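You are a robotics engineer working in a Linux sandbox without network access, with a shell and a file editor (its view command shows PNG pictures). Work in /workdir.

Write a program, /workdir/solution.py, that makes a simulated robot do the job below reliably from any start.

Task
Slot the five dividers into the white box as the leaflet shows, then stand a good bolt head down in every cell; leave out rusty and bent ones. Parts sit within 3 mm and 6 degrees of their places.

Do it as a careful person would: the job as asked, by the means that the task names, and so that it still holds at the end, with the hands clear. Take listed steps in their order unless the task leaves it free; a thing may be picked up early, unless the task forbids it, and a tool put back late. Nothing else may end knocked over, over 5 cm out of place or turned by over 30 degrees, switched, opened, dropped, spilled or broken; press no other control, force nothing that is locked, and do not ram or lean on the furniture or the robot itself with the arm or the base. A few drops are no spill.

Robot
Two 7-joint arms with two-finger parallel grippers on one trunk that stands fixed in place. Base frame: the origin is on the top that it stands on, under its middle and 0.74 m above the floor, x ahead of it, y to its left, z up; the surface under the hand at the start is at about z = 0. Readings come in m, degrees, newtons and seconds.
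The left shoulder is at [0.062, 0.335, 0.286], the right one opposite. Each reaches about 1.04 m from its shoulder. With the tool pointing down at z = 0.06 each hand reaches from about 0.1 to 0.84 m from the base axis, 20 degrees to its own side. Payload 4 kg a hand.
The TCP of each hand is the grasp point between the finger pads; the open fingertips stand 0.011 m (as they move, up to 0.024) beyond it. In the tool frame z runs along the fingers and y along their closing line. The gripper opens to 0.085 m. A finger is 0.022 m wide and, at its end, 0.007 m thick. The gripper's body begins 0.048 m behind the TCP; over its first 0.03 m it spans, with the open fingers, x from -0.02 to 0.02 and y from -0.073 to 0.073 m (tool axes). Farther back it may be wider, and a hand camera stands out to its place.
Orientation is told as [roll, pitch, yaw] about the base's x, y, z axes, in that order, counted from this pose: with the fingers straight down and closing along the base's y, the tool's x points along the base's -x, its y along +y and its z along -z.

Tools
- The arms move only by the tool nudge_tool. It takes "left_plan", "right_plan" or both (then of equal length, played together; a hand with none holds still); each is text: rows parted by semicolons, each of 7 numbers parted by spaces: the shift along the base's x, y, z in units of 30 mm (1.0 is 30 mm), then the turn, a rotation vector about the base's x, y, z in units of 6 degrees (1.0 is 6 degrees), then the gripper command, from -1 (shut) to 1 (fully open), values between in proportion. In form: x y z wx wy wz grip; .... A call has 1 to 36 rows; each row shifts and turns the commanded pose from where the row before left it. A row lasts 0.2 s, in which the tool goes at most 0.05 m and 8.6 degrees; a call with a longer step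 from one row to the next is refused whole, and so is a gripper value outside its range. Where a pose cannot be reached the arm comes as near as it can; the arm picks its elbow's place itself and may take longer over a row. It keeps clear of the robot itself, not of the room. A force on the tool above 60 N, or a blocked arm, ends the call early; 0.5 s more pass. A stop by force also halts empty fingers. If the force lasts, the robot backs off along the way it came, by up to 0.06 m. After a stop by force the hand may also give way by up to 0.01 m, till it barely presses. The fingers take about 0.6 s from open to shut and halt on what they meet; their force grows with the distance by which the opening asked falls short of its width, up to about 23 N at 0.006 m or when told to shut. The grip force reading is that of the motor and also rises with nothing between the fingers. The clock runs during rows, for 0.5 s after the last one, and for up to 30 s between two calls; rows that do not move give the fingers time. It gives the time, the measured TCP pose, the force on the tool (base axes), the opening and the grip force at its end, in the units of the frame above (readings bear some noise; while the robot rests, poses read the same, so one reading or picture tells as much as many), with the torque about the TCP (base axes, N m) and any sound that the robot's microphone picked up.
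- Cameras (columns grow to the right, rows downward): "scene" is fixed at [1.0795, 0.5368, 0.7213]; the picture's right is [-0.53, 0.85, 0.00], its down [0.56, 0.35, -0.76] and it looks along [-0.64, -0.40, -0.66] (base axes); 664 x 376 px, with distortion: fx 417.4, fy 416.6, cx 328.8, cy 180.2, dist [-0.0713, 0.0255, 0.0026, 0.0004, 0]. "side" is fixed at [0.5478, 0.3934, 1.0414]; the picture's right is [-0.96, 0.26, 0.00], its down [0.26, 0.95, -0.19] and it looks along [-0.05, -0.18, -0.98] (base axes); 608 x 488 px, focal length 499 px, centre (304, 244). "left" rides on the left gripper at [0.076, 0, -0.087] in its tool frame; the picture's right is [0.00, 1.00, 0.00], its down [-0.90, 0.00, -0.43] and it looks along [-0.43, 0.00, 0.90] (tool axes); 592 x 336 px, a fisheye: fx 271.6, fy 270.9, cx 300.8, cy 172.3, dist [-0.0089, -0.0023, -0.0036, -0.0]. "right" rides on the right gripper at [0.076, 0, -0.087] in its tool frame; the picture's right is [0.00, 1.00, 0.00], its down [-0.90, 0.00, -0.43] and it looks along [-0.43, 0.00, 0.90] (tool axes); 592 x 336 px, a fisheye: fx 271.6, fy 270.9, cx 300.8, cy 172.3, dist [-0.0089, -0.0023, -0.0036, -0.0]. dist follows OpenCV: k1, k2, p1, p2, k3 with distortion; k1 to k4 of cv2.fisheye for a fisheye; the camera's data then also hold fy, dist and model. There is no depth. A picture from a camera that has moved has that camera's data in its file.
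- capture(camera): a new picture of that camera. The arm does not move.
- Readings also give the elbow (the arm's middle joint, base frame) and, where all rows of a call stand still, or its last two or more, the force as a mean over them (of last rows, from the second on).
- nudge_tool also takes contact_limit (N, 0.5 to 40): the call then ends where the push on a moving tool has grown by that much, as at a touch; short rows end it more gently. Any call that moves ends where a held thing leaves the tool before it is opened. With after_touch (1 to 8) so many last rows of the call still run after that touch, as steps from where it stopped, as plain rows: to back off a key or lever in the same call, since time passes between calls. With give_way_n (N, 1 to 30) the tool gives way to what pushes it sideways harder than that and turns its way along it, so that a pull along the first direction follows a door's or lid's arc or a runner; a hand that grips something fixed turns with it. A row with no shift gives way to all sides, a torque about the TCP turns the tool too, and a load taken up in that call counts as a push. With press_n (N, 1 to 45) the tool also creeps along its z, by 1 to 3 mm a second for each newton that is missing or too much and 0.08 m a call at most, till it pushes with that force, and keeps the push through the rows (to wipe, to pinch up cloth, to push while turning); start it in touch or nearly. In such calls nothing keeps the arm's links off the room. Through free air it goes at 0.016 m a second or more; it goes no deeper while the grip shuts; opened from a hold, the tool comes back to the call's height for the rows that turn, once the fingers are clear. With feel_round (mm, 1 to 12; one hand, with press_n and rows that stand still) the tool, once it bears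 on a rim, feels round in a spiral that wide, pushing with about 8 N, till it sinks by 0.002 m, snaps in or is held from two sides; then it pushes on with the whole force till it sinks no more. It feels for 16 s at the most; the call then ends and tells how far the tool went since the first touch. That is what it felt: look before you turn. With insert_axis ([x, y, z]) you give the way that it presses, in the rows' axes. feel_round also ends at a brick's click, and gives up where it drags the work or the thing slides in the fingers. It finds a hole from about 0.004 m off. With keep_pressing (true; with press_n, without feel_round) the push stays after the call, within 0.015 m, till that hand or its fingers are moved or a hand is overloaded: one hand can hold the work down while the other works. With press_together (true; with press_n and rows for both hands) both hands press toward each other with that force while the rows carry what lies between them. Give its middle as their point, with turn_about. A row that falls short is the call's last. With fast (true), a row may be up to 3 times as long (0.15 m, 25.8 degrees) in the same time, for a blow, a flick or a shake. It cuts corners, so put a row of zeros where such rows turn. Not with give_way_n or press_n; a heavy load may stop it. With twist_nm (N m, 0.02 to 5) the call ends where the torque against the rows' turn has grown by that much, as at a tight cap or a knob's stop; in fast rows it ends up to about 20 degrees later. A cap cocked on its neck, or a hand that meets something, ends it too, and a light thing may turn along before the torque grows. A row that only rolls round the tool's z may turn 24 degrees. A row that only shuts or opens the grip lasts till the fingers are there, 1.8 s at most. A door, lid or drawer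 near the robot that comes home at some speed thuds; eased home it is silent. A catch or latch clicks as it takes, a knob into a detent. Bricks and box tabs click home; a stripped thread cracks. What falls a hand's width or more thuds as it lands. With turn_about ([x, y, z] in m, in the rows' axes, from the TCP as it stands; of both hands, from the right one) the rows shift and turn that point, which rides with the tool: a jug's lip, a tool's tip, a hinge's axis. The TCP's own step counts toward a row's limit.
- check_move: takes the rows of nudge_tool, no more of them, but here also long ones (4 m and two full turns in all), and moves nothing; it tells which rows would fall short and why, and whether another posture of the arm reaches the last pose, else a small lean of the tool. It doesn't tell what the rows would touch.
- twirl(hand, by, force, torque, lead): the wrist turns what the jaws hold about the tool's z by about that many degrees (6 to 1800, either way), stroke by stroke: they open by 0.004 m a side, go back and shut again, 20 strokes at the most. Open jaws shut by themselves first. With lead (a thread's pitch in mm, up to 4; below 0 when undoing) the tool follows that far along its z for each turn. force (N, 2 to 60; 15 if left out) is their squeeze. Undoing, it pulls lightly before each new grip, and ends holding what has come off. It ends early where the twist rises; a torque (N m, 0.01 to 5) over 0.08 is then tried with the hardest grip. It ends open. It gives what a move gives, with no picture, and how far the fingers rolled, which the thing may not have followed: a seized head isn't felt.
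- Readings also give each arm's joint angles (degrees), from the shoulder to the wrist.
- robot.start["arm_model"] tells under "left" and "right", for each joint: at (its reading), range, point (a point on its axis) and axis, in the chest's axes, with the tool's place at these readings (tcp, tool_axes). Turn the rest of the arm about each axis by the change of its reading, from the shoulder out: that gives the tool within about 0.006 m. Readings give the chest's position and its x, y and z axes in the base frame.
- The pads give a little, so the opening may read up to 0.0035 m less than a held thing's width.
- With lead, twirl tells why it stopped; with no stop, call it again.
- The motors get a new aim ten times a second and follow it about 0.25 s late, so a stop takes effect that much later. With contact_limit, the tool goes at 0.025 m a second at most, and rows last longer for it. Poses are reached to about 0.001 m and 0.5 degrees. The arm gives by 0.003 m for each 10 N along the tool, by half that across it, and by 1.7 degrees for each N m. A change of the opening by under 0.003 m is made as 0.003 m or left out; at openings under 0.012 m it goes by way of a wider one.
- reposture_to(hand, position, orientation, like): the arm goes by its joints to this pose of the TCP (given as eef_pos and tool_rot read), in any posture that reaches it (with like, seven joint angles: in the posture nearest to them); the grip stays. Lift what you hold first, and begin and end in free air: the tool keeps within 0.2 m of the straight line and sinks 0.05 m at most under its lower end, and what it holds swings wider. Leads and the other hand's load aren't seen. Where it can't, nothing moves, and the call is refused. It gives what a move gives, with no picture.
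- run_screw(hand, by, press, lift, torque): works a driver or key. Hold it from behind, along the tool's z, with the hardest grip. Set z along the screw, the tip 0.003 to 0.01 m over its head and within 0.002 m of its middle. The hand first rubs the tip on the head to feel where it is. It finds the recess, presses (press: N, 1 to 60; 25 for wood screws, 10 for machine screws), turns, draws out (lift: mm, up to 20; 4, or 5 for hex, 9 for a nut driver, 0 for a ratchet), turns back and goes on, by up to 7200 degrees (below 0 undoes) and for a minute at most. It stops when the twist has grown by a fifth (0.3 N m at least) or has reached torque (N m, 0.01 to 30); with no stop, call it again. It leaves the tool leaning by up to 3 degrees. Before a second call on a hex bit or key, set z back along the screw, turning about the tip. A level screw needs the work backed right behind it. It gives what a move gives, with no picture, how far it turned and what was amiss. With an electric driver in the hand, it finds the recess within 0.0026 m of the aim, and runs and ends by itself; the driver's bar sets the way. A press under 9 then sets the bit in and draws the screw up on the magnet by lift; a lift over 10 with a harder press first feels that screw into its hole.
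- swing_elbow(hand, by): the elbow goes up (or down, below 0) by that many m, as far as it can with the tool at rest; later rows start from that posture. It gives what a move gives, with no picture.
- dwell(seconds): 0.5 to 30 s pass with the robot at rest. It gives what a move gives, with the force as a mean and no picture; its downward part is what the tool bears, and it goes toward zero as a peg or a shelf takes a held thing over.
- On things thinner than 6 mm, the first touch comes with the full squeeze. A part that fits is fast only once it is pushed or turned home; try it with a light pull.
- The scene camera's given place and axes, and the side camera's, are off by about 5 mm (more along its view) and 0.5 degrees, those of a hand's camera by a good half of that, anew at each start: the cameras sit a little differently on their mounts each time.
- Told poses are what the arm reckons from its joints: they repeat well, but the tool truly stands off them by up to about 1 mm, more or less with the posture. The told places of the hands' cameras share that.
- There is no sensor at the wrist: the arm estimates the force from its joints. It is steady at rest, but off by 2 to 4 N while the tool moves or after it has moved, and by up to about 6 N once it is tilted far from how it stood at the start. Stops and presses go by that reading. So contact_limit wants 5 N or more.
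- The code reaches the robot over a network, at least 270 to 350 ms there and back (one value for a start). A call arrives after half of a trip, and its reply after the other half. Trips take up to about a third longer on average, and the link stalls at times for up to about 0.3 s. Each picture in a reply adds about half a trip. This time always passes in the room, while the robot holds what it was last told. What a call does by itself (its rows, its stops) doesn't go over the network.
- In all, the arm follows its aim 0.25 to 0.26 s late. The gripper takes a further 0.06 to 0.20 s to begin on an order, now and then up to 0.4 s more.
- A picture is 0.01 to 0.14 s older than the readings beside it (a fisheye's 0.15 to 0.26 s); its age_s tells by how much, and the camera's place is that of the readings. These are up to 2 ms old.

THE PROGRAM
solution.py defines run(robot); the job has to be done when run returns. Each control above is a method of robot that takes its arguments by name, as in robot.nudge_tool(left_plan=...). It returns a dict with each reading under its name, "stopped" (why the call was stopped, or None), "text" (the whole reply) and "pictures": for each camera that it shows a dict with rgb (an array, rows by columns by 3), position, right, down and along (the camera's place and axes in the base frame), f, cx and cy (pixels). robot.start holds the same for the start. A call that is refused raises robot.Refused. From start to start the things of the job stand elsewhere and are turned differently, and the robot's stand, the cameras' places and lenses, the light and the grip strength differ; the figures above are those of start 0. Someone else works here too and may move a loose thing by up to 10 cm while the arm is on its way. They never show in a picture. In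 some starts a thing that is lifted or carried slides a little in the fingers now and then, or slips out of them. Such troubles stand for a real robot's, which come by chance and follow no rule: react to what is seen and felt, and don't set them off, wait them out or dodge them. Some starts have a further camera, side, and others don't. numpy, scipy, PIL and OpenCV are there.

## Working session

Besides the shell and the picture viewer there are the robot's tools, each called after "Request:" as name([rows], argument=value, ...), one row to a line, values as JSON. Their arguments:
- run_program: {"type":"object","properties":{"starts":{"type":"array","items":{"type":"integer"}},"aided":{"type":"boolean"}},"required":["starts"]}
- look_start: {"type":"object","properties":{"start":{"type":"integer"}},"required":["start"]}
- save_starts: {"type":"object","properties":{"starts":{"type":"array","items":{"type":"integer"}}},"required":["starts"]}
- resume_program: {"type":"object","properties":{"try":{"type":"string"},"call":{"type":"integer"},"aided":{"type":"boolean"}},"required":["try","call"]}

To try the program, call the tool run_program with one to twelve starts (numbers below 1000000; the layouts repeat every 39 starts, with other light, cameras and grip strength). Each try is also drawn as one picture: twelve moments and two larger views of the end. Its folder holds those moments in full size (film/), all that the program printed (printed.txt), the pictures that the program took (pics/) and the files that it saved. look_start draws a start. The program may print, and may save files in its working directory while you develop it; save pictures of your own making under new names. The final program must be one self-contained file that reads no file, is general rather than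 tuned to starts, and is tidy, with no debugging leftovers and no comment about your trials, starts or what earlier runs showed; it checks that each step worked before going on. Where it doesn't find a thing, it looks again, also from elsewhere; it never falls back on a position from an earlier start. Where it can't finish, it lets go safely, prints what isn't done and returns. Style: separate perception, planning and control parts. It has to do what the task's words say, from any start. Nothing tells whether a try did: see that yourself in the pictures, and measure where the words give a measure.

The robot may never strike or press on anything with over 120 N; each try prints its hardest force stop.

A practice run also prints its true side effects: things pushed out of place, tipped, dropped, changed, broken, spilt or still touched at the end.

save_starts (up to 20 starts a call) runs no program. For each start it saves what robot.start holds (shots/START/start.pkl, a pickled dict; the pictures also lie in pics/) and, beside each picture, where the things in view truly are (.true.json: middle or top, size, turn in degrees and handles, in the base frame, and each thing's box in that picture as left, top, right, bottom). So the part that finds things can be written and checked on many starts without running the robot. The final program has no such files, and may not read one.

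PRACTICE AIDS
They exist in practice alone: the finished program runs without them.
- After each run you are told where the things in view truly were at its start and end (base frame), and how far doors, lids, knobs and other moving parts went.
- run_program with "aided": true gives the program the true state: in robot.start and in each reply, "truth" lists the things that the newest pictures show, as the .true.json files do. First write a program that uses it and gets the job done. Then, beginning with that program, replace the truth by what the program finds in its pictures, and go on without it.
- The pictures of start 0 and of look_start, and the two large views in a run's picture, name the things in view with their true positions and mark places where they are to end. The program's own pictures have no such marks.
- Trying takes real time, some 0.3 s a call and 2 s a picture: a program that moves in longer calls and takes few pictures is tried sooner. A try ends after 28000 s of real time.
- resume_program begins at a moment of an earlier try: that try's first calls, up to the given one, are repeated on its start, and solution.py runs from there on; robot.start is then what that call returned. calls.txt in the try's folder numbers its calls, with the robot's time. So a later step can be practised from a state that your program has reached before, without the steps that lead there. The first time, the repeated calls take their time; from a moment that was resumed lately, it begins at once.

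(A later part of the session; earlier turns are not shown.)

```bash
cd /workdir; ls; ls src dev; wc -l src/*; cat dev/build.sh dev/ed.py dev/lg.sh
```

```text
dev
pics
runs
shots
solution.py
src
start0
view
dev:
D.pkl
E8.pkl
E9_0.pkl
E9_1.pkl
E9_10.pkl
E9_11.pkl
E9_12.pkl
E9_13.pkl
E9_2.pkl
E9_5.pkl
E9_6.pkl
E9_7.pkl
E9_8.pkl
E9_9.pkl
F.pkl
H.pkl
RK.pkl
T.pkl
T8.pkl
build.sh
cam.py
cases
cases.txt
corr0.npy
cs.py
dbg.py
det.py
e1.py
e2.py
e3.py
e4.py
ed.py
ev.py
inj.py
lg.sh
logs.py
m.py
mk7.py
mk8.py
mk9.py
mkset.py
montage.py
o1.txt
sol.py
sol_old1.py
src_old1
src_old2
src_old3
src_old4
t1.py
t10.py
t11.py
t12.py
t13.py
t14.py
t15.py
t16.py
t17.py
t18.py
t19.py
t2.py
t20.py
t21.py
t22.py
t23.py
t24.py
t25.py
t26.py
t27.py
t28.py
t29.py
t3.py
t30.py
t31.py
t32.py
t33.py
t34.py
t35.py
t36.py
t37.py
t38.py
t4.py
t40.py
t41.py
t42.py
t5.py
t6.py
t7.py
t8.py
t9.py
truth.py
x_first.py
x_survey.py

src:
p0_head.py
p1_view.py
p2_fit.py
p3a_parts.py
p3b_stray.py
p4a_plan.py
p4b_rescue.py
p5_arm.py
p6_job.py
  216 src/p0_head.py
  229 src/p1_view.py
  149 src/p2_fit.py
  223 src/p3a_parts.py
   74 src/p3b_stray.py
  148 src/p4a_plan.py
  137 src/p4b_rescue.py
  142 src/p5_arm.py
  405 src/p6_job.py
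 1723 total
#!/bin/bash
cd /workdir/src; cat p[0-9]*.py > ../dev/sol.py
def sub(f,a,b):
    f='/workdir/src/'+f; s=open(f).read(); assert s.count(a)==1,(f,a,s.count(a)); open(f,'w').write(s.replace(a,b))
def cut(f,a,b,new=''):
    f='/workdir/src/'+f; s=open(f).read(); i=s.index(a); j=s.index(b,i) if b else len(s); open(f,'w').write(s[:i]+new+s[j:])
p0,p1,p2,p3,p4,p5,p6='p0_head.py p1_view.py p2_fit.py p3a_parts.py p4a_plan.py p5_arm.py p6_job.py'.split()
p3b='p3b_stray.py'
p4b='p4b_rescue.py'
#!/bin/bash
# lg.sh run [width]
grep "PRINT\|STOP\|find_stray\|plan_rescue\|hand_over\|SHORT\|SOUND\|Error" /workdir/runs/$1/log.txt | grep -v "Not done\|STOP.*held thing\|STOP.*touch" | sed 's/; the commanded pose is now the measured one//; s/ from the box.s middle//; s/  */ /g' | cut -c1-${2:-200}
```

```bash
cd /workdir; cat src/p0_head.py src/p1_view.py src/p2_fit.py
```

```text
"""Slot five dividers into a box, then stand a good bolt head down in each of its twelve cells.

Lengths are in metres and angles in radians. The file has four parts: the parts' shapes,
perception, planning and control.
"""
from dataclasses import dataclass, replace
from functools import cache
from itertools import islice

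import cv2
import numpy as np
from scipy.ndimage import gaussian_filter1d, map_coordinates, maximum_filter
from scipy.spatial import KDTree
from scipy.spatial.transform import Rotation

deg = np.radians
UP = np.array([0.0, 0.0, 1.0])

# ======================================================================================
# Shapes of the parts and of the hand
# ======================================================================================

RIM_Z = 0.063
RIM_INNER = (0.0675, 0.051)
RIM_OUTER = (0.0705, 0.054)
FLOOR_Z = 0.014
CELL_PITCH = 0.033
CELL_HALF = 0.015

NEST_HALF = (0.090, 0.072)
NEST_Z = 0.010

PLATE_Z = 0.012
RACK_HALF = (0.080, 0.095)
RACK_Z = 0.010
RACK_PITCH = 0.036
RAILS_HALF = (0.040, 0.009)
RAILS_Z = 0.0255
TRAY_HALF = (0.118, 0.078)
TRAY_Z = 0.023
POCKET_RADIUS = 0.015
POCKETS = [(0.046 * i, 0.050 * j) for i in range(-2, 3) for j in range(-1, 2)]

DIVIDER_LENGTH = {"long": 0.134, "short": 0.101}
DIVIDER_HEIGHT = 0.048
DIVIDER_THICKNESS = 0.003
CHAMFER = (0.0025, 0.0045)
SLOT_MOUTH = 0.0043
SLOTS = {"long": CELL_PITCH * np.array([-1.0, 0.0, 1.0]), "short": CELL_PITCH * np.array([-0.5, 0.5])}

BOLT_LENGTH = 0.068
SHANK_RADIUS = 0.006
TIP_RADIUS = 0.005
HEAD_HALF = (0.013, 0.006)
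HEAD_HEIGHT = 0.008

HOLDER = {"long": "rack", "short": "rack", "bolt": "tray"}
HEIGHT = {"long": DIVIDER_HEIGHT, "short": DIVIDER_HEIGHT, "bolt": BOLT_LENGTH}
THICKNESS = {"long": DIVIDER_THICKNESS, "short": DIVIDER_THICKNESS, "bolt": 2 * SHANK_RADIUS}

FULL_OPENING = 0.085
FINGER_REACH = 0.024
GRIP_DEPTH = 0.015
PINCH_AT = np.array([0.0, 0.0, FINGER_REACH - GRIP_DEPTH / 2])
CAMERA_AT = np.array([0.0763, 0.0, -0.086])
TOOL_DOWN = np.diag([-1.0, 1.0, -1.0])


def rotation(axis, angle):
    """The matrix of a turn about "x", "y" or "z"; a stack of them for an array of angles."""
    angle = np.asarray(angle, float)
    return Rotation.from_euler(axis, angle.reshape(-1, 1)).as_matrix().reshape(*angle.shape, 3, 3)


def wrap(angle, period=2 * np.pi):
    return (angle + period / 2) % period - period / 2


@dataclass
class Frame:
    """A position and three axes, or a stack of such."""
    origin: np.ndarray
    axes: np.ndarray

    @property
    def yaw(self):
        return np.arctan2(self.axes[1, 0], self.axes[0, 0])

    def directions(self, vectors):
        return np.asarray(vectors, float) @ np.swapaxes(self.axes, -1, -2)

    def points(self, points):
        return self.directions(points) + (self.origin if self.origin.ndim == 1 else self.origin[:, None])

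    def inverse(self):
        return Frame(-np.einsum("...ij,...i->...j", self.axes, self.origin), np.swapaxes(self.axes, -1, -2))

    def __getitem__(self, index):
        return Frame(self.origin[index], self.axes[index])

    def __matmul__(self, other):
        return Frame(self.origin + np.einsum("...ij,...j->...i", self.axes, other.origin), self.axes @ other.axes)


def level(place, z=0.0):
    """The level frame at height z of a place (x, y, yaw)."""
    place = np.asarray(place, float)
    return Frame(place[..., :3] * [1, 1, 0] + z * UP, rotation("z", place[..., 2]))


def tool_frame(pose):
    """The tool's frame at a pose (x, y, z, roll, pitch, yaw)."""
    return Frame(pose[:3], Rotation.from_euler("xyz", pose[3:]).as_matrix() @ TOOL_DOWN)


def pose_of(tool, near_yaw):
    """The pose of a tool's frame, with the yaw counted so that it comes near `near_yaw`."""
    roll, pitch, yaw = Rotation.from_matrix(tool.axes @ TOOL_DOWN).as_euler("xyz")
    return np.r_[tool.origin, roll, pitch, near_yaw + wrap(yaw - near_yaw)]


@dataclass
class Block:
    """A solid that reaches `half` to either side along its frame's x and y, and `height` down from it."""
    frame: Frame
    half: tuple
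    height: float

    @property
    def outline(self):
        x, y = (np.linspace(-h, h, 5) for h in self.half)
        return self.frame.points(combinations(x, y, (0, -self.height)))

    def distance(self, points):
        """Roughly how far points lie outside the block; below 0 inside it."""
        x, y, z = np.moveaxis(self.frame.inverse().points(points), -1, 0)
        return np.max([np.abs(x) - self.half[0], np.abs(y) - self.half[1], z, -self.height - z], 0)


@dataclass(eq=False)
class Part:
    """A divider or a bolt. Its frame sits in the middle of its top, z up, x along the divider or the bolt's head."""
    kind: str
    frame: Frame

    @property
    def top(self):
        return self.frame.origin

    @property
    def middle(self):
        return self.frame.points(-HEIGHT[self.kind] / 2 * UP)

    @property
    def blocks(self):
        if self.kind != "bolt":
            return [Block(self.frame, (DIVIDER_LENGTH[self.kind] / 2, DIVIDER_THICKNESS / 2), DIVIDER_HEIGHT)]
        head = self.frame @ level((0, 0, 0), HEAD_HEIGHT - BOLT_LENGTH)
        return [Block(self.frame, (SHANK_RADIUS,) * 2, BOLT_LENGTH), Block(head, HEAD_HALF, HEAD_HEIGHT)]


@dataclass(frozen=True)
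class Seat:
    """Where a part belongs, in the box's frame."""
    kind: str
    x: float
    y: float
    yaw: float = 0.0

    def goal(self, box):
        return Part(self.kind, level(box) @ level((self.x, self.y, self.yaw), FLOOR_Z + HEIGHT[self.kind]))

    def __str__(self):
        name = "bolt" if self.kind == "bolt" else self.kind + " divider"
        return f"{name} at ({1000 * self.x:+.0f}, {1000 * self.y:+.0f}) mm from the box's middle"


DIVIDER_SEATS = ([Seat("long", 0.0, j * CELL_PITCH) for j in (-0.5, 0.5)]
                 + [Seat("short", i * CELL_PITCH, 0.0, np.pi / 2) for i in (0, -1, 1)])
BOLT_SEATS = [Seat("bolt", i * CELL_PITCH, j * CELL_PITCH) for i in (-1.5, -0.5, 0.5, 1.5) for j in (-1, 0, 1)]


class Scene:
    """What is known to be on the table: low `plates`, `upright` things, and `bounds` round the row of
    rack, box and tray, which stand for the robot's own columns and for whatever else is beside the row."""

    def __init__(self, places, parts, shoulders):
        def block(name, half, z, x=0.0, y=0.0):
            return Block(level(places[name]) @ level((x, y, 0), z), half, z)

        self.places = places
        self.plates = [block("box", NEST_HALF, NEST_Z), block("box", RIM_OUTER, FLOOR_Z),
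                       block("tray", TRAY_HALF, TRAY_Z), block("rack", RACK_HALF, RACK_Z)]
        self.plates += [block("rack", RAILS_HALF, RAILS_Z, y=RACK_PITCH * j) for j in range(-2, 3)]
        (a, b), wall = RIM_OUTER, (RIM_OUTER[0] - RIM_INNER[0]) / 2
        self.upright = [block("box", (a, wall), RIM_Z, y=s * (b - wall)) for s in (-1, 1)]
        self.upright += [block("box", (wall, b), RIM_Z, x=s * (a - wall)) for s in (-1, 1)]
        self.upright += [piece for part in parts for piece in part.blocks]
        self.bounds = [block("box", (1.0, 0.3), z, y=side * (gap + 0.3)) for side in (-1, 1)
                       for gap, z in ((0.2, 0.1), (0.25, 0.17), (0.3, 0.26))]
        self.bounds += [Block(level((*point[:2], 0), point[2] + 0.07), (0.06, 0.06), point[2] + 0.07)
                        for point in (0.9 * UP, *shoulders)]

    def room(self, points):
        """How far each point is from the table and from everything on it."""
        room = points[..., 2]
        for block in self.plates + self.upright + self.bounds:
            room = np.minimum(room, block.distance(points))
        return room


def combinations(*choices):
    """Every way to take one value from each list, one way a row."""
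    return np.stack(np.meshgrid(*choices, indexing="ij"), -1).reshape(-1, len(choices)).astype(float)


# ======================================================================================
# Perception: pictures
# ======================================================================================

@dataclass
class Calibration:
    """A camera's error on its mount in its own axes (shift, turn), and the gains that take out its colour cast."""
    mount: tuple = (0.0,) * 6
    gains: tuple = (1.0,) * 3


class View:
    """One picture and its camera. `tool` and `opening` tell of the hand that the camera rides on, if it does."""

    def __init__(self, picture, calibration=None, tool=None, opening=FULL_OPENING):
        calibration = calibration or Calibration()
        self.rgb = picture["rgb"] * np.array(calibration.gains, np.float32)
        self.focal = np.array([picture["f"], picture.get("fy", picture["f"])])
        self.centre = np.array([picture["cx"], picture["cy"]])
        self.fisheye = picture.get("model") == "fisheye"
        self.dist = np.array(picture.get("dist", np.zeros(5)), float)
        self.told_position = np.array(picture["position"], float) if tool is None else tool.points(CAMERA_AT)
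        u, _, vt = np.linalg.svd(np.array([picture[k] for k in ("right", "down", "along")], float).T)
        self.told_axes = u @ vt
        self.tool, self.opening = tool, opening
        self.remount(calibration.mount)
        red, green, blue = np.moveaxis(self.rgb, 2, 0)
        self.channels = {
            "blue": blue,
            "log blue": 100 * np.log(blue + 20),
            "log warm": 100 * np.log((red + green) / 2 + 20),
            "steel": blue - 0.55 * red,
        }
        self.clear = self._clear_pixels()

    def remount(self, mount):
        self.position = self.told_position + self.told_axes @ mount[:3]
        self.axes = self.told_axes @ Rotation.from_rotvec(mount[3:]).as_matrix()

    def project(self, points):
        q = (np.asarray(points, float) - self.position) @ self.axes
        x, y, z, k = q[..., 0], q[..., 1], q[..., 2], self.dist
        if self.fisheye:
            r = np.hypot(x, y) + 1e-12
            t = np.minimum(np.arctan2(r, z), 1.5)
            gain = t * np.polyval([k[3], k[2], k[1], k[0], 1.0], t * t) / r
            u, v = x * gain, y * gain
        else:
            x, y = (np.clip(a / np.maximum(z, 1e-6), -1.5, 1.5) for a in (x, y))
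            r2 = x * x + y * y
            gain = np.polyval([k[4], k[1], k[0], 1.0], r2)
            u = x * gain + 2 * k[2] * x * y + k[3] * (r2 + 2 * x * x)
            v = y * gain + 2 * k[3] * x * y + k[2] * (r2 + 2 * y * y)
        return np.stack([u, v], -1) * self.focal + self.centre

    def silhouette(self, bodies, margin=0):
        """Mask of the pixels that convex bodies, each given by its corners, cover."""
        mask = np.zeros(self.rgb.shape[:2], np.uint8)
        for body in bodies:
            hull = cv2.convexHull(np.round(self.project(body) * 16).astype(np.int32))
            cv2.fillConvexPoly(mask, hull, 1, shift=4)
        if margin:
            mask = cv2.dilate(mask, cv2.getStructuringElement(cv2.MORPH_ELLIPSE, (2 * margin + 1,) * 2))
        return mask > 0

    def _clear_pixels(self):
        """Pixels that show the room: neither the black round a fisheye's disc nor the own fingers."""
        rows, cols = self.rgb.shape[:2]
        clear = np.zeros((rows, cols), bool)
        clear[2:-2, 2:-2] = True
        if self.fisheye:
            v, u = np.mgrid[:rows, :cols]
            clear &= np.hypot(u - self.centre[0], v - self.centre[1]) < 0.485 * cols
        if self.tool is not None:
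            clear &= ~self.silhouette([self.tool.points(body) for body in hand_bodies(self.opening)], 3)
        return clear

    def sample(self, image, pixels):
        return map_coordinates(image, [pixels[..., 1], pixels[..., 0]], order=1, cval=0.0, output=float)

    def sees(self, points, clear=None):
        clear = self.clear if clear is None else clear
        return self.sample(clear.astype(np.float32), self.project(points)) > 0.99

    def colours(self, points):
        pixels = self.project(points)
        return np.stack([self.sample(self.rgb[..., c], pixels) for c in range(3)], -1)

    def from_above(self, image, grid, z):
        """The image as it would look from straight above if all of it lay at height z."""
        pixels = self.project(np.dstack([grid, np.full(grid.shape[:2], z)])).astype(np.float32)
        return cv2.remap(image.astype(np.float32), pixels[..., 0], pixels[..., 1], cv2.INTER_LINEAR)


def fingertip_reach(opening):
    """How far the fingertips stand beyond the TCP; they swing back as they open."""
    link = 0.0571
    return FINGER_REACH - link + np.sqrt(link ** 2 - (opening / 2 - 0.005) ** 2)


def hand_bodies(opening):
    """Convex pieces that cover the fingers and the palm, in the tool frame."""
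    tip, gap = fingertip_reach(opening), opening / 2
    bodies = [combinations((-0.02, 0.022), (-0.04, 0.04), (-0.07, -0.056))]
    for side in (-1, 1):
        end = combinations((-0.011, 0.011), (side * gap, side * (gap + 0.008)), (tip,))
        root = combinations((-0.011, 0.011), (side * gap, side * (gap + 0.016)), (tip - 0.038, tip - 0.02))
        knuckle = combinations((-0.019, 0.019), (side * (gap + 0.002), side * (gap + 0.033)), (tip - 0.038,))
        palm = combinations((-0.019, 0.019), (side * 0.004, side * 0.075), (-0.07,))
        bodies += [np.vstack([end, root]), np.vstack([knuckle, palm])]
    return bodies


# ======================================================================================
# Perception: finding outlines
# ======================================================================================

@dataclass
class Edges:
    """Points on a thing's edges: along which way each edge runs, and to which side it is brighter."""
    points: np.ndarray
    along: np.ndarray
    bright: np.ndarray
    channel: str

    def at(self, frame):
        return Edges(frame.points(self.points), frame.directions(self.along), frame.directions(self.bright),
                     self.channel)


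def joined(pieces):
    return Edges(*(np.vstack([getattr(p, name) for p in pieces]) for name in ("points", "along", "bright")),
                 pieces[0].channel)


def line(start, end, bright, channel, step):
    start, end = np.array(start, float), np.array(end, float)
    length = np.linalg.norm(end - start)
    count = max(1, round(length / step))
    share = (np.arange(count)[:, None] + 0.5) / count
    ones = np.ones((count, 1))
    return Edges(start + share * (end - start), ones * (end - start) / length, ones * bright, channel)


def rectangle(half, z, outward, channel, step, inset=0.0):
    """`outward` is 1 if the outside is the brighter side, -1 if the inside is."""
    (a, b), (ai, bi) = half, (half[0] - inset, half[1] - inset)
    sides = [line((-ai, s * b, z), (ai, s * b, z), (0, s * outward, 0), channel, step) for s in (-1, 1)]
    sides += [line((s * a, -bi, z), (s * a, bi, z), (s * outward, 0, 0), channel, step) for s in (-1, 1)]
    return joined(sides)


def circle(x, y, z, radius, outward, channel, count):
    angle = 2 * np.pi * np.arange(count) / count
    radial = np.stack([np.cos(angle), np.sin(angle), 0 * angle], 1)
    return Edges([x, y, z] + radius * radial, np.cross(UP, radial), outward * radial, channel)


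def ground_grid(centre, half, step):
    xs, ys = (c + np.arange(-round(h / step), round(h / step) + 1) * step for c, h in zip(centre, half))
    return np.dstack(np.meshgrid(xs, ys))


DIRECTIONS = 24
CROSS = cv2.getStructuringElement(cv2.MORPH_CROSS, (3, 3))


def edge_maps(view, grid, z, channel):
    """For each of DIRECTIONS ways, how clearly the plane at height z grows brighter that way (0..1)."""
    image = view.from_above(cv2.GaussianBlur(view.channels[channel], (0, 0), 0.6), grid, z)
    seen = cv2.erode(view.from_above(view.clear, grid, z), np.ones((3, 3))) > 0.99
    gx, gy = (cv2.Sobel(image, cv2.CV_32F, dx, 1 - dx) / 4 for dx in (1, 0))
    size = np.hypot(gx, gy) + 1e-3
    weight = seen * size ** 2 / (size ** 2 + 18 ** 2)
    maps = []
    for angle in 2 * np.pi * np.arange(DIRECTIONS) / DIRECTIONS:
        cosine = np.maximum((gx * np.cos(angle) + gy * np.sin(angle)) / size, 0)
        maps.append(cv2.dilate((weight * cosine ** 8).astype(np.float32), CROSS))
    return maps


def match_outline(view, outline, centre, half, step, yaws):
    """How well a list of level Edges fits at each yaw and at each place of a grid (0..1)."""
    pad = int(max(np.linalg.norm(e.points[:, :2], axis=1).max() for e in outline) / step) + 2
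    grid = ground_grid(centre, np.add(half, pad * step), step)
    rows, cols = grid.shape[0] - 2 * pad, grid.shape[1] - 2 * pad
    score = np.zeros((len(yaws), rows, cols), np.float32)
    for edges in outline:
        maps = edge_maps(view, grid, edges.points[0, 2], edges.channel)
        for layer, yaw in zip(score, yaws):
            turned = edges.at(level((0, 0, yaw)))
            ways = np.arctan2(turned.bright[:, 1], turned.bright[:, 0]) * DIRECTIONS / (2 * np.pi)
            total = np.zeros_like(layer)
            for (i, j), way in zip(np.round(turned.points[:, :2] / step).astype(int) + pad, ways):
                total += maps[round(way) % DIRECTIONS][j:j + rows, i:i + cols]
            layer += total / (len(ways) * len(outline))
    return score, grid[pad:-pad, pad:-pad]


def rough_outline(name):
    """A coarse outline of the box, the rack or the tray; all three look the same after half a turn."""
    if name == "box":
        return [rectangle(np.subtract(RIM_INNER, 0.001), RIM_Z, 1, "log blue", 0.014, 0.004),
                rectangle(np.add(RIM_OUTER, 0.001), RIM_Z, -1, "log blue", 0.014, 0.004)]
    if name == "rack":
        top, reach = PLATE_Z + DIVIDER_HEIGHT, DIVIDER_LENGTH["short"] / 2
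        sides = [line((-reach, y + s * 0.0025, top), (reach, y + s * 0.0025, top), (0, -s, 0), "log warm", 0.025)
                 for y in RACK_PITCH * np.arange(-2, 3) for s in (-1, 1)]
        return [rectangle(RACK_HALF, RACK_Z / 2, 1, "log warm", 0.016), joined(sides)]
    tips = [circle(x, y, PLATE_Z + BOLT_LENGTH, SHANK_RADIUS, -1, "log blue", 4) for x, y in POCKETS]
    return [rectangle(TRAY_HALF, TRAY_Z / 2, 1, "log warm", 0.016), joined(tips)]


def find_roughly(name, views, centre, half, step, taken=()):
    """The best place (x, y, yaw) for a thing, away from the `taken` places, and how well it fits there."""
    yaws = deg(np.arange(0, 180, 3))
    slack = 2 * round(0.007 / step) + 1
    votes, best = 0.0, 0.0
    for view in views:
        score, grid = match_outline(view, rough_outline(name), centre, half, step, yaws)
        loose = maximum_filter(score, (3, slack, slack), mode=("wrap", "nearest", "nearest"))
        votes = votes + loose ** 4 + 0.3 * score ** 4
        best = np.maximum(best, loose)
    for other in taken:
        votes[:, np.linalg.norm(grid - other[:2], axis=2) < 0.145] = 0
    k, j, i = np.unravel_index(votes.argmax(), votes.shape)
    return np.array([*grid[j, i], yaws[k]]), float(best[k, j, i])


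# ======================================================================================
# Perception: fitting shapes to a fraction of a pixel
# ======================================================================================

LEAST_STEP = {"blue": 10.0, "log blue": 7.0, "log warm": 5.0, "steel": 4.0}


def trace_edges(view, edges, usable, reach, clear=None):
    """Look across each expected edge point for the real edge, up to `reach` pixels away.
    Gives the pixels found, the directions looked in, and which points were in sight and found."""
    pixels = view.project(edges.points)
    along = view.project(edges.points + 1e-3 * edges.along) - pixels
    along /= np.linalg.norm(along, axis=1, keepdims=True) + 1e-12
    across = along[:, ::-1] * [-1, 1]
    brighter = view.project(edges.points + 1e-3 * edges.bright) - pixels
    across *= np.sign((brighter * across).sum(1, keepdims=True))
    steps = np.arange(-reach - 1.5, reach + 1.51, 0.25)
    lines = pixels[:, None] + steps[None, :, None] * across[:, None]
    image = view.channels[edges.channel]
    profile = np.mean([view.sample(image, lines + k * along[:, None]) for k in (-1, 0, 1)], 0)
    slope = 4 * gaussian_filter1d(profile, 2.0, axis=1, order=1, mode="nearest")
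    open_air = view.sample((view.clear if clear is None else clear).astype(np.float32), lines) > 0.99
    peak = (slope[:, 1:-1] >= slope[:, :-2]) & (slope[:, 1:-1] > slope[:, 2:]) & open_air[:, 1:-1]
    merit = peak * slope[:, 1:-1] * (np.abs(steps[1:-1]) <= reach) / (1 + (steps[1:-1] / reach) ** 2)
    rows, best = np.arange(len(pixels)), merit.argmax(1) + 1
    low, top, high = (slope[rows, best + k] for k in (-1, 0, 1))
    offset = steps[best] + 0.125 * np.clip((high - low) / (2 * top - low - high + 1e-9), -1, 1)
    in_sight = usable & open_air[:, np.abs(steps) <= 1.5].all(1)
    found = in_sight & (merit.max(1) > 0) & (top > LEAST_STEP[edges.channel])
    return pixels + offset[:, None] * across, across, in_sight, found


@dataclass
class Fit:
    values: np.ndarray
    shares: np.ndarray
    counts: np.ndarray

    @property
    def share(self):
        """The share of the edge points in sight that lie on real edges."""
        return float(self.shares @ self.counts / max(self.counts.sum(), 1))

    @property
    def weakest(self):
        """The same for the weakest group of edges."""
        return float(min(self.shares[self.counts >= 8], default=0.0))


def fit_shape(views, shape, guess, spread, reaches, clears=None):
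    """Adjust the values of `shape(values, view)`, a list of (Edges, usable), to the pictures.
    `spread` is how far each value may be off its guess; `reaches` narrow the search, in pixels."""
    guess, spread = np.array(guess, float), np.array(spread, float)
    clears = clears or [None] * len(views)
    values = guess.copy()

    def trace(reach):
        return [[trace_edges(view, edges, usable, reach, clear) for edges, usable in shape(values, view)]
                for view, clear in zip(views, clears)]

    def misses(trial, traces):
        return [[((view.project(edges.points) - pixels) * across).sum(1)
                 for (edges, _), (pixels, across, _, _) in zip(shape(trial, view), traced)]
                for view, traced in zip(views, traces)]

    for reach in reaches:
        traces = trace(reach)
        found = np.concatenate([t[3] for traced in traces for t in traced])

        def flat(trial):
            return np.concatenate([m for per_view in misses(trial, traces) for m in per_view])[found]

        miss = flat(values)
        jacobian = np.stack([(flat(values + 0.01 * step) - miss) / 0.01 for step in np.diag(spread)], 1)
        shift, drift = np.zeros(len(values)), (values - guess) / spread
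        for tolerance in np.geomspace(reach, max(0.4, reach / 8), 8):
            weight = 1 / (1 + ((miss + jacobian @ shift) / tolerance) ** 2) ** 2
            shift = -np.linalg.solve(jacobian.T @ (weight[:, None] * jacobian) + np.eye(len(values)),
                                     jacobian.T @ (weight * miss) + drift)
        values = values + shift * spread
    traces = trace(2.0)
    hits = np.sum([[(t[3] & (np.abs(m) < 1.0)).sum() for t, m in zip(traced, per_view)]
                   for traced, per_view in zip(traces, misses(values, traces))], 0)
    counts = np.sum([[t[2].sum() for t in traced] for traced in traces], 0)
    return Fit(values, hits / np.maximum(counts, 1), counts)


def edge_strength(view, edges, clear=None):
    """How much brighter the picture is on the bright side of each edge point (-1..1, 0 if hidden)."""
    pixels = view.project(edges.points)
    across = view.project(edges.points + 1e-3 * edges.bright) - pixels
    across *= 1.3 / (np.linalg.norm(across, axis=-1, keepdims=True) + 1e-12)
    image = view.channels[edges.channel]
    step = view.sample(image, pixels + across) - view.sample(image, pixels - across)
    return np.tanh(step / (6 * LEAST_STEP[edges.channel])) * view.sees(edges.points, clear)


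def best_guess(view, shape, guesses, clear=None, penalty=0.0):
    """Of many guesses, one a row, the one whose edges lie best on those of the picture."""
    merit = np.mean([(edge_strength(view, edges, clear) * usable).sum(-1) / np.maximum(usable.sum(-1), 1)
                     for edges, usable in shape(guesses, view)], 0)
    return guesses[np.argmax(merit - penalty)]


def everywhere(edges):
    return edges, np.ones(edges.points.shape[:-1], bool)


def facing(view, edges, outward=1):
    """How far the camera stands on the outer side of each edge point."""
    return outward * ((view.position - edges.points) * edges.bright).sum(1)


RIM_EDGES = (rectangle(RIM_INNER, RIM_Z, 1, "blue", 0.004, 0.004),
             rectangle(RIM_OUTER, RIM_Z, -1, "blue", 0.004, 0.004))


def box_shape(values, view):
    """The white rim. Its outer edge counts only where the white wall below it is out of sight."""
    inner, outer = (edges.at(level(values)) for edges in RIM_EDGES)
    return [everywhere(inner), (outer, facing(view, outer, -1) < -0.003)]


def plate_shape(half, height, values, view):
    """A dark plate against the table: its foot on the near sides, its top on the far sides.
    The sides along x and those along y count apart."""
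    sides = rectangle(half, 0.0, 1, "log warm", 0.006, 0.004)
    edges = sides.at(level(values))
    edges.points[:, 2] = height * (facing(view, edges) < 0)
    return [(edges, sides.along[:, axis] > 0.5) for axis in (0, 1)]


def fit_box(views, guess, reaches=(16, 10, 5, 2)):
    return fit_shape(views, box_shape, guess, (0.01, 0.01, 0.1), reaches)


def calibrate_camera(views, box):
    """From pictures of the box's white rim taken all round: the fit of the box and the camera's calibration."""
    def shape(values, view):
        view.remount(values[3:])
        return box_shape(values[:3], view)

    spread = [0.02, 0.02, 0.1] + [0.003] * 3 + [0.006] * 3
    fit = fit_shape(views, shape, [*box, 0, 0, 0, 0, 0, 0], spread, (16, 12, 6, 3, 2, 2))
    rim = rectangle(np.add(RIM_INNER, RIM_OUTER) / 2, RIM_Z, 1, "blue", 0.004, 0.004).at(level(fit.values)).points
    white = np.median(np.vstack([view.colours(rim) for view in views]), 0)
    return fit, Calibration(tuple(fit.values[3:]), tuple(220 / np.maximum(white, 50)))
```

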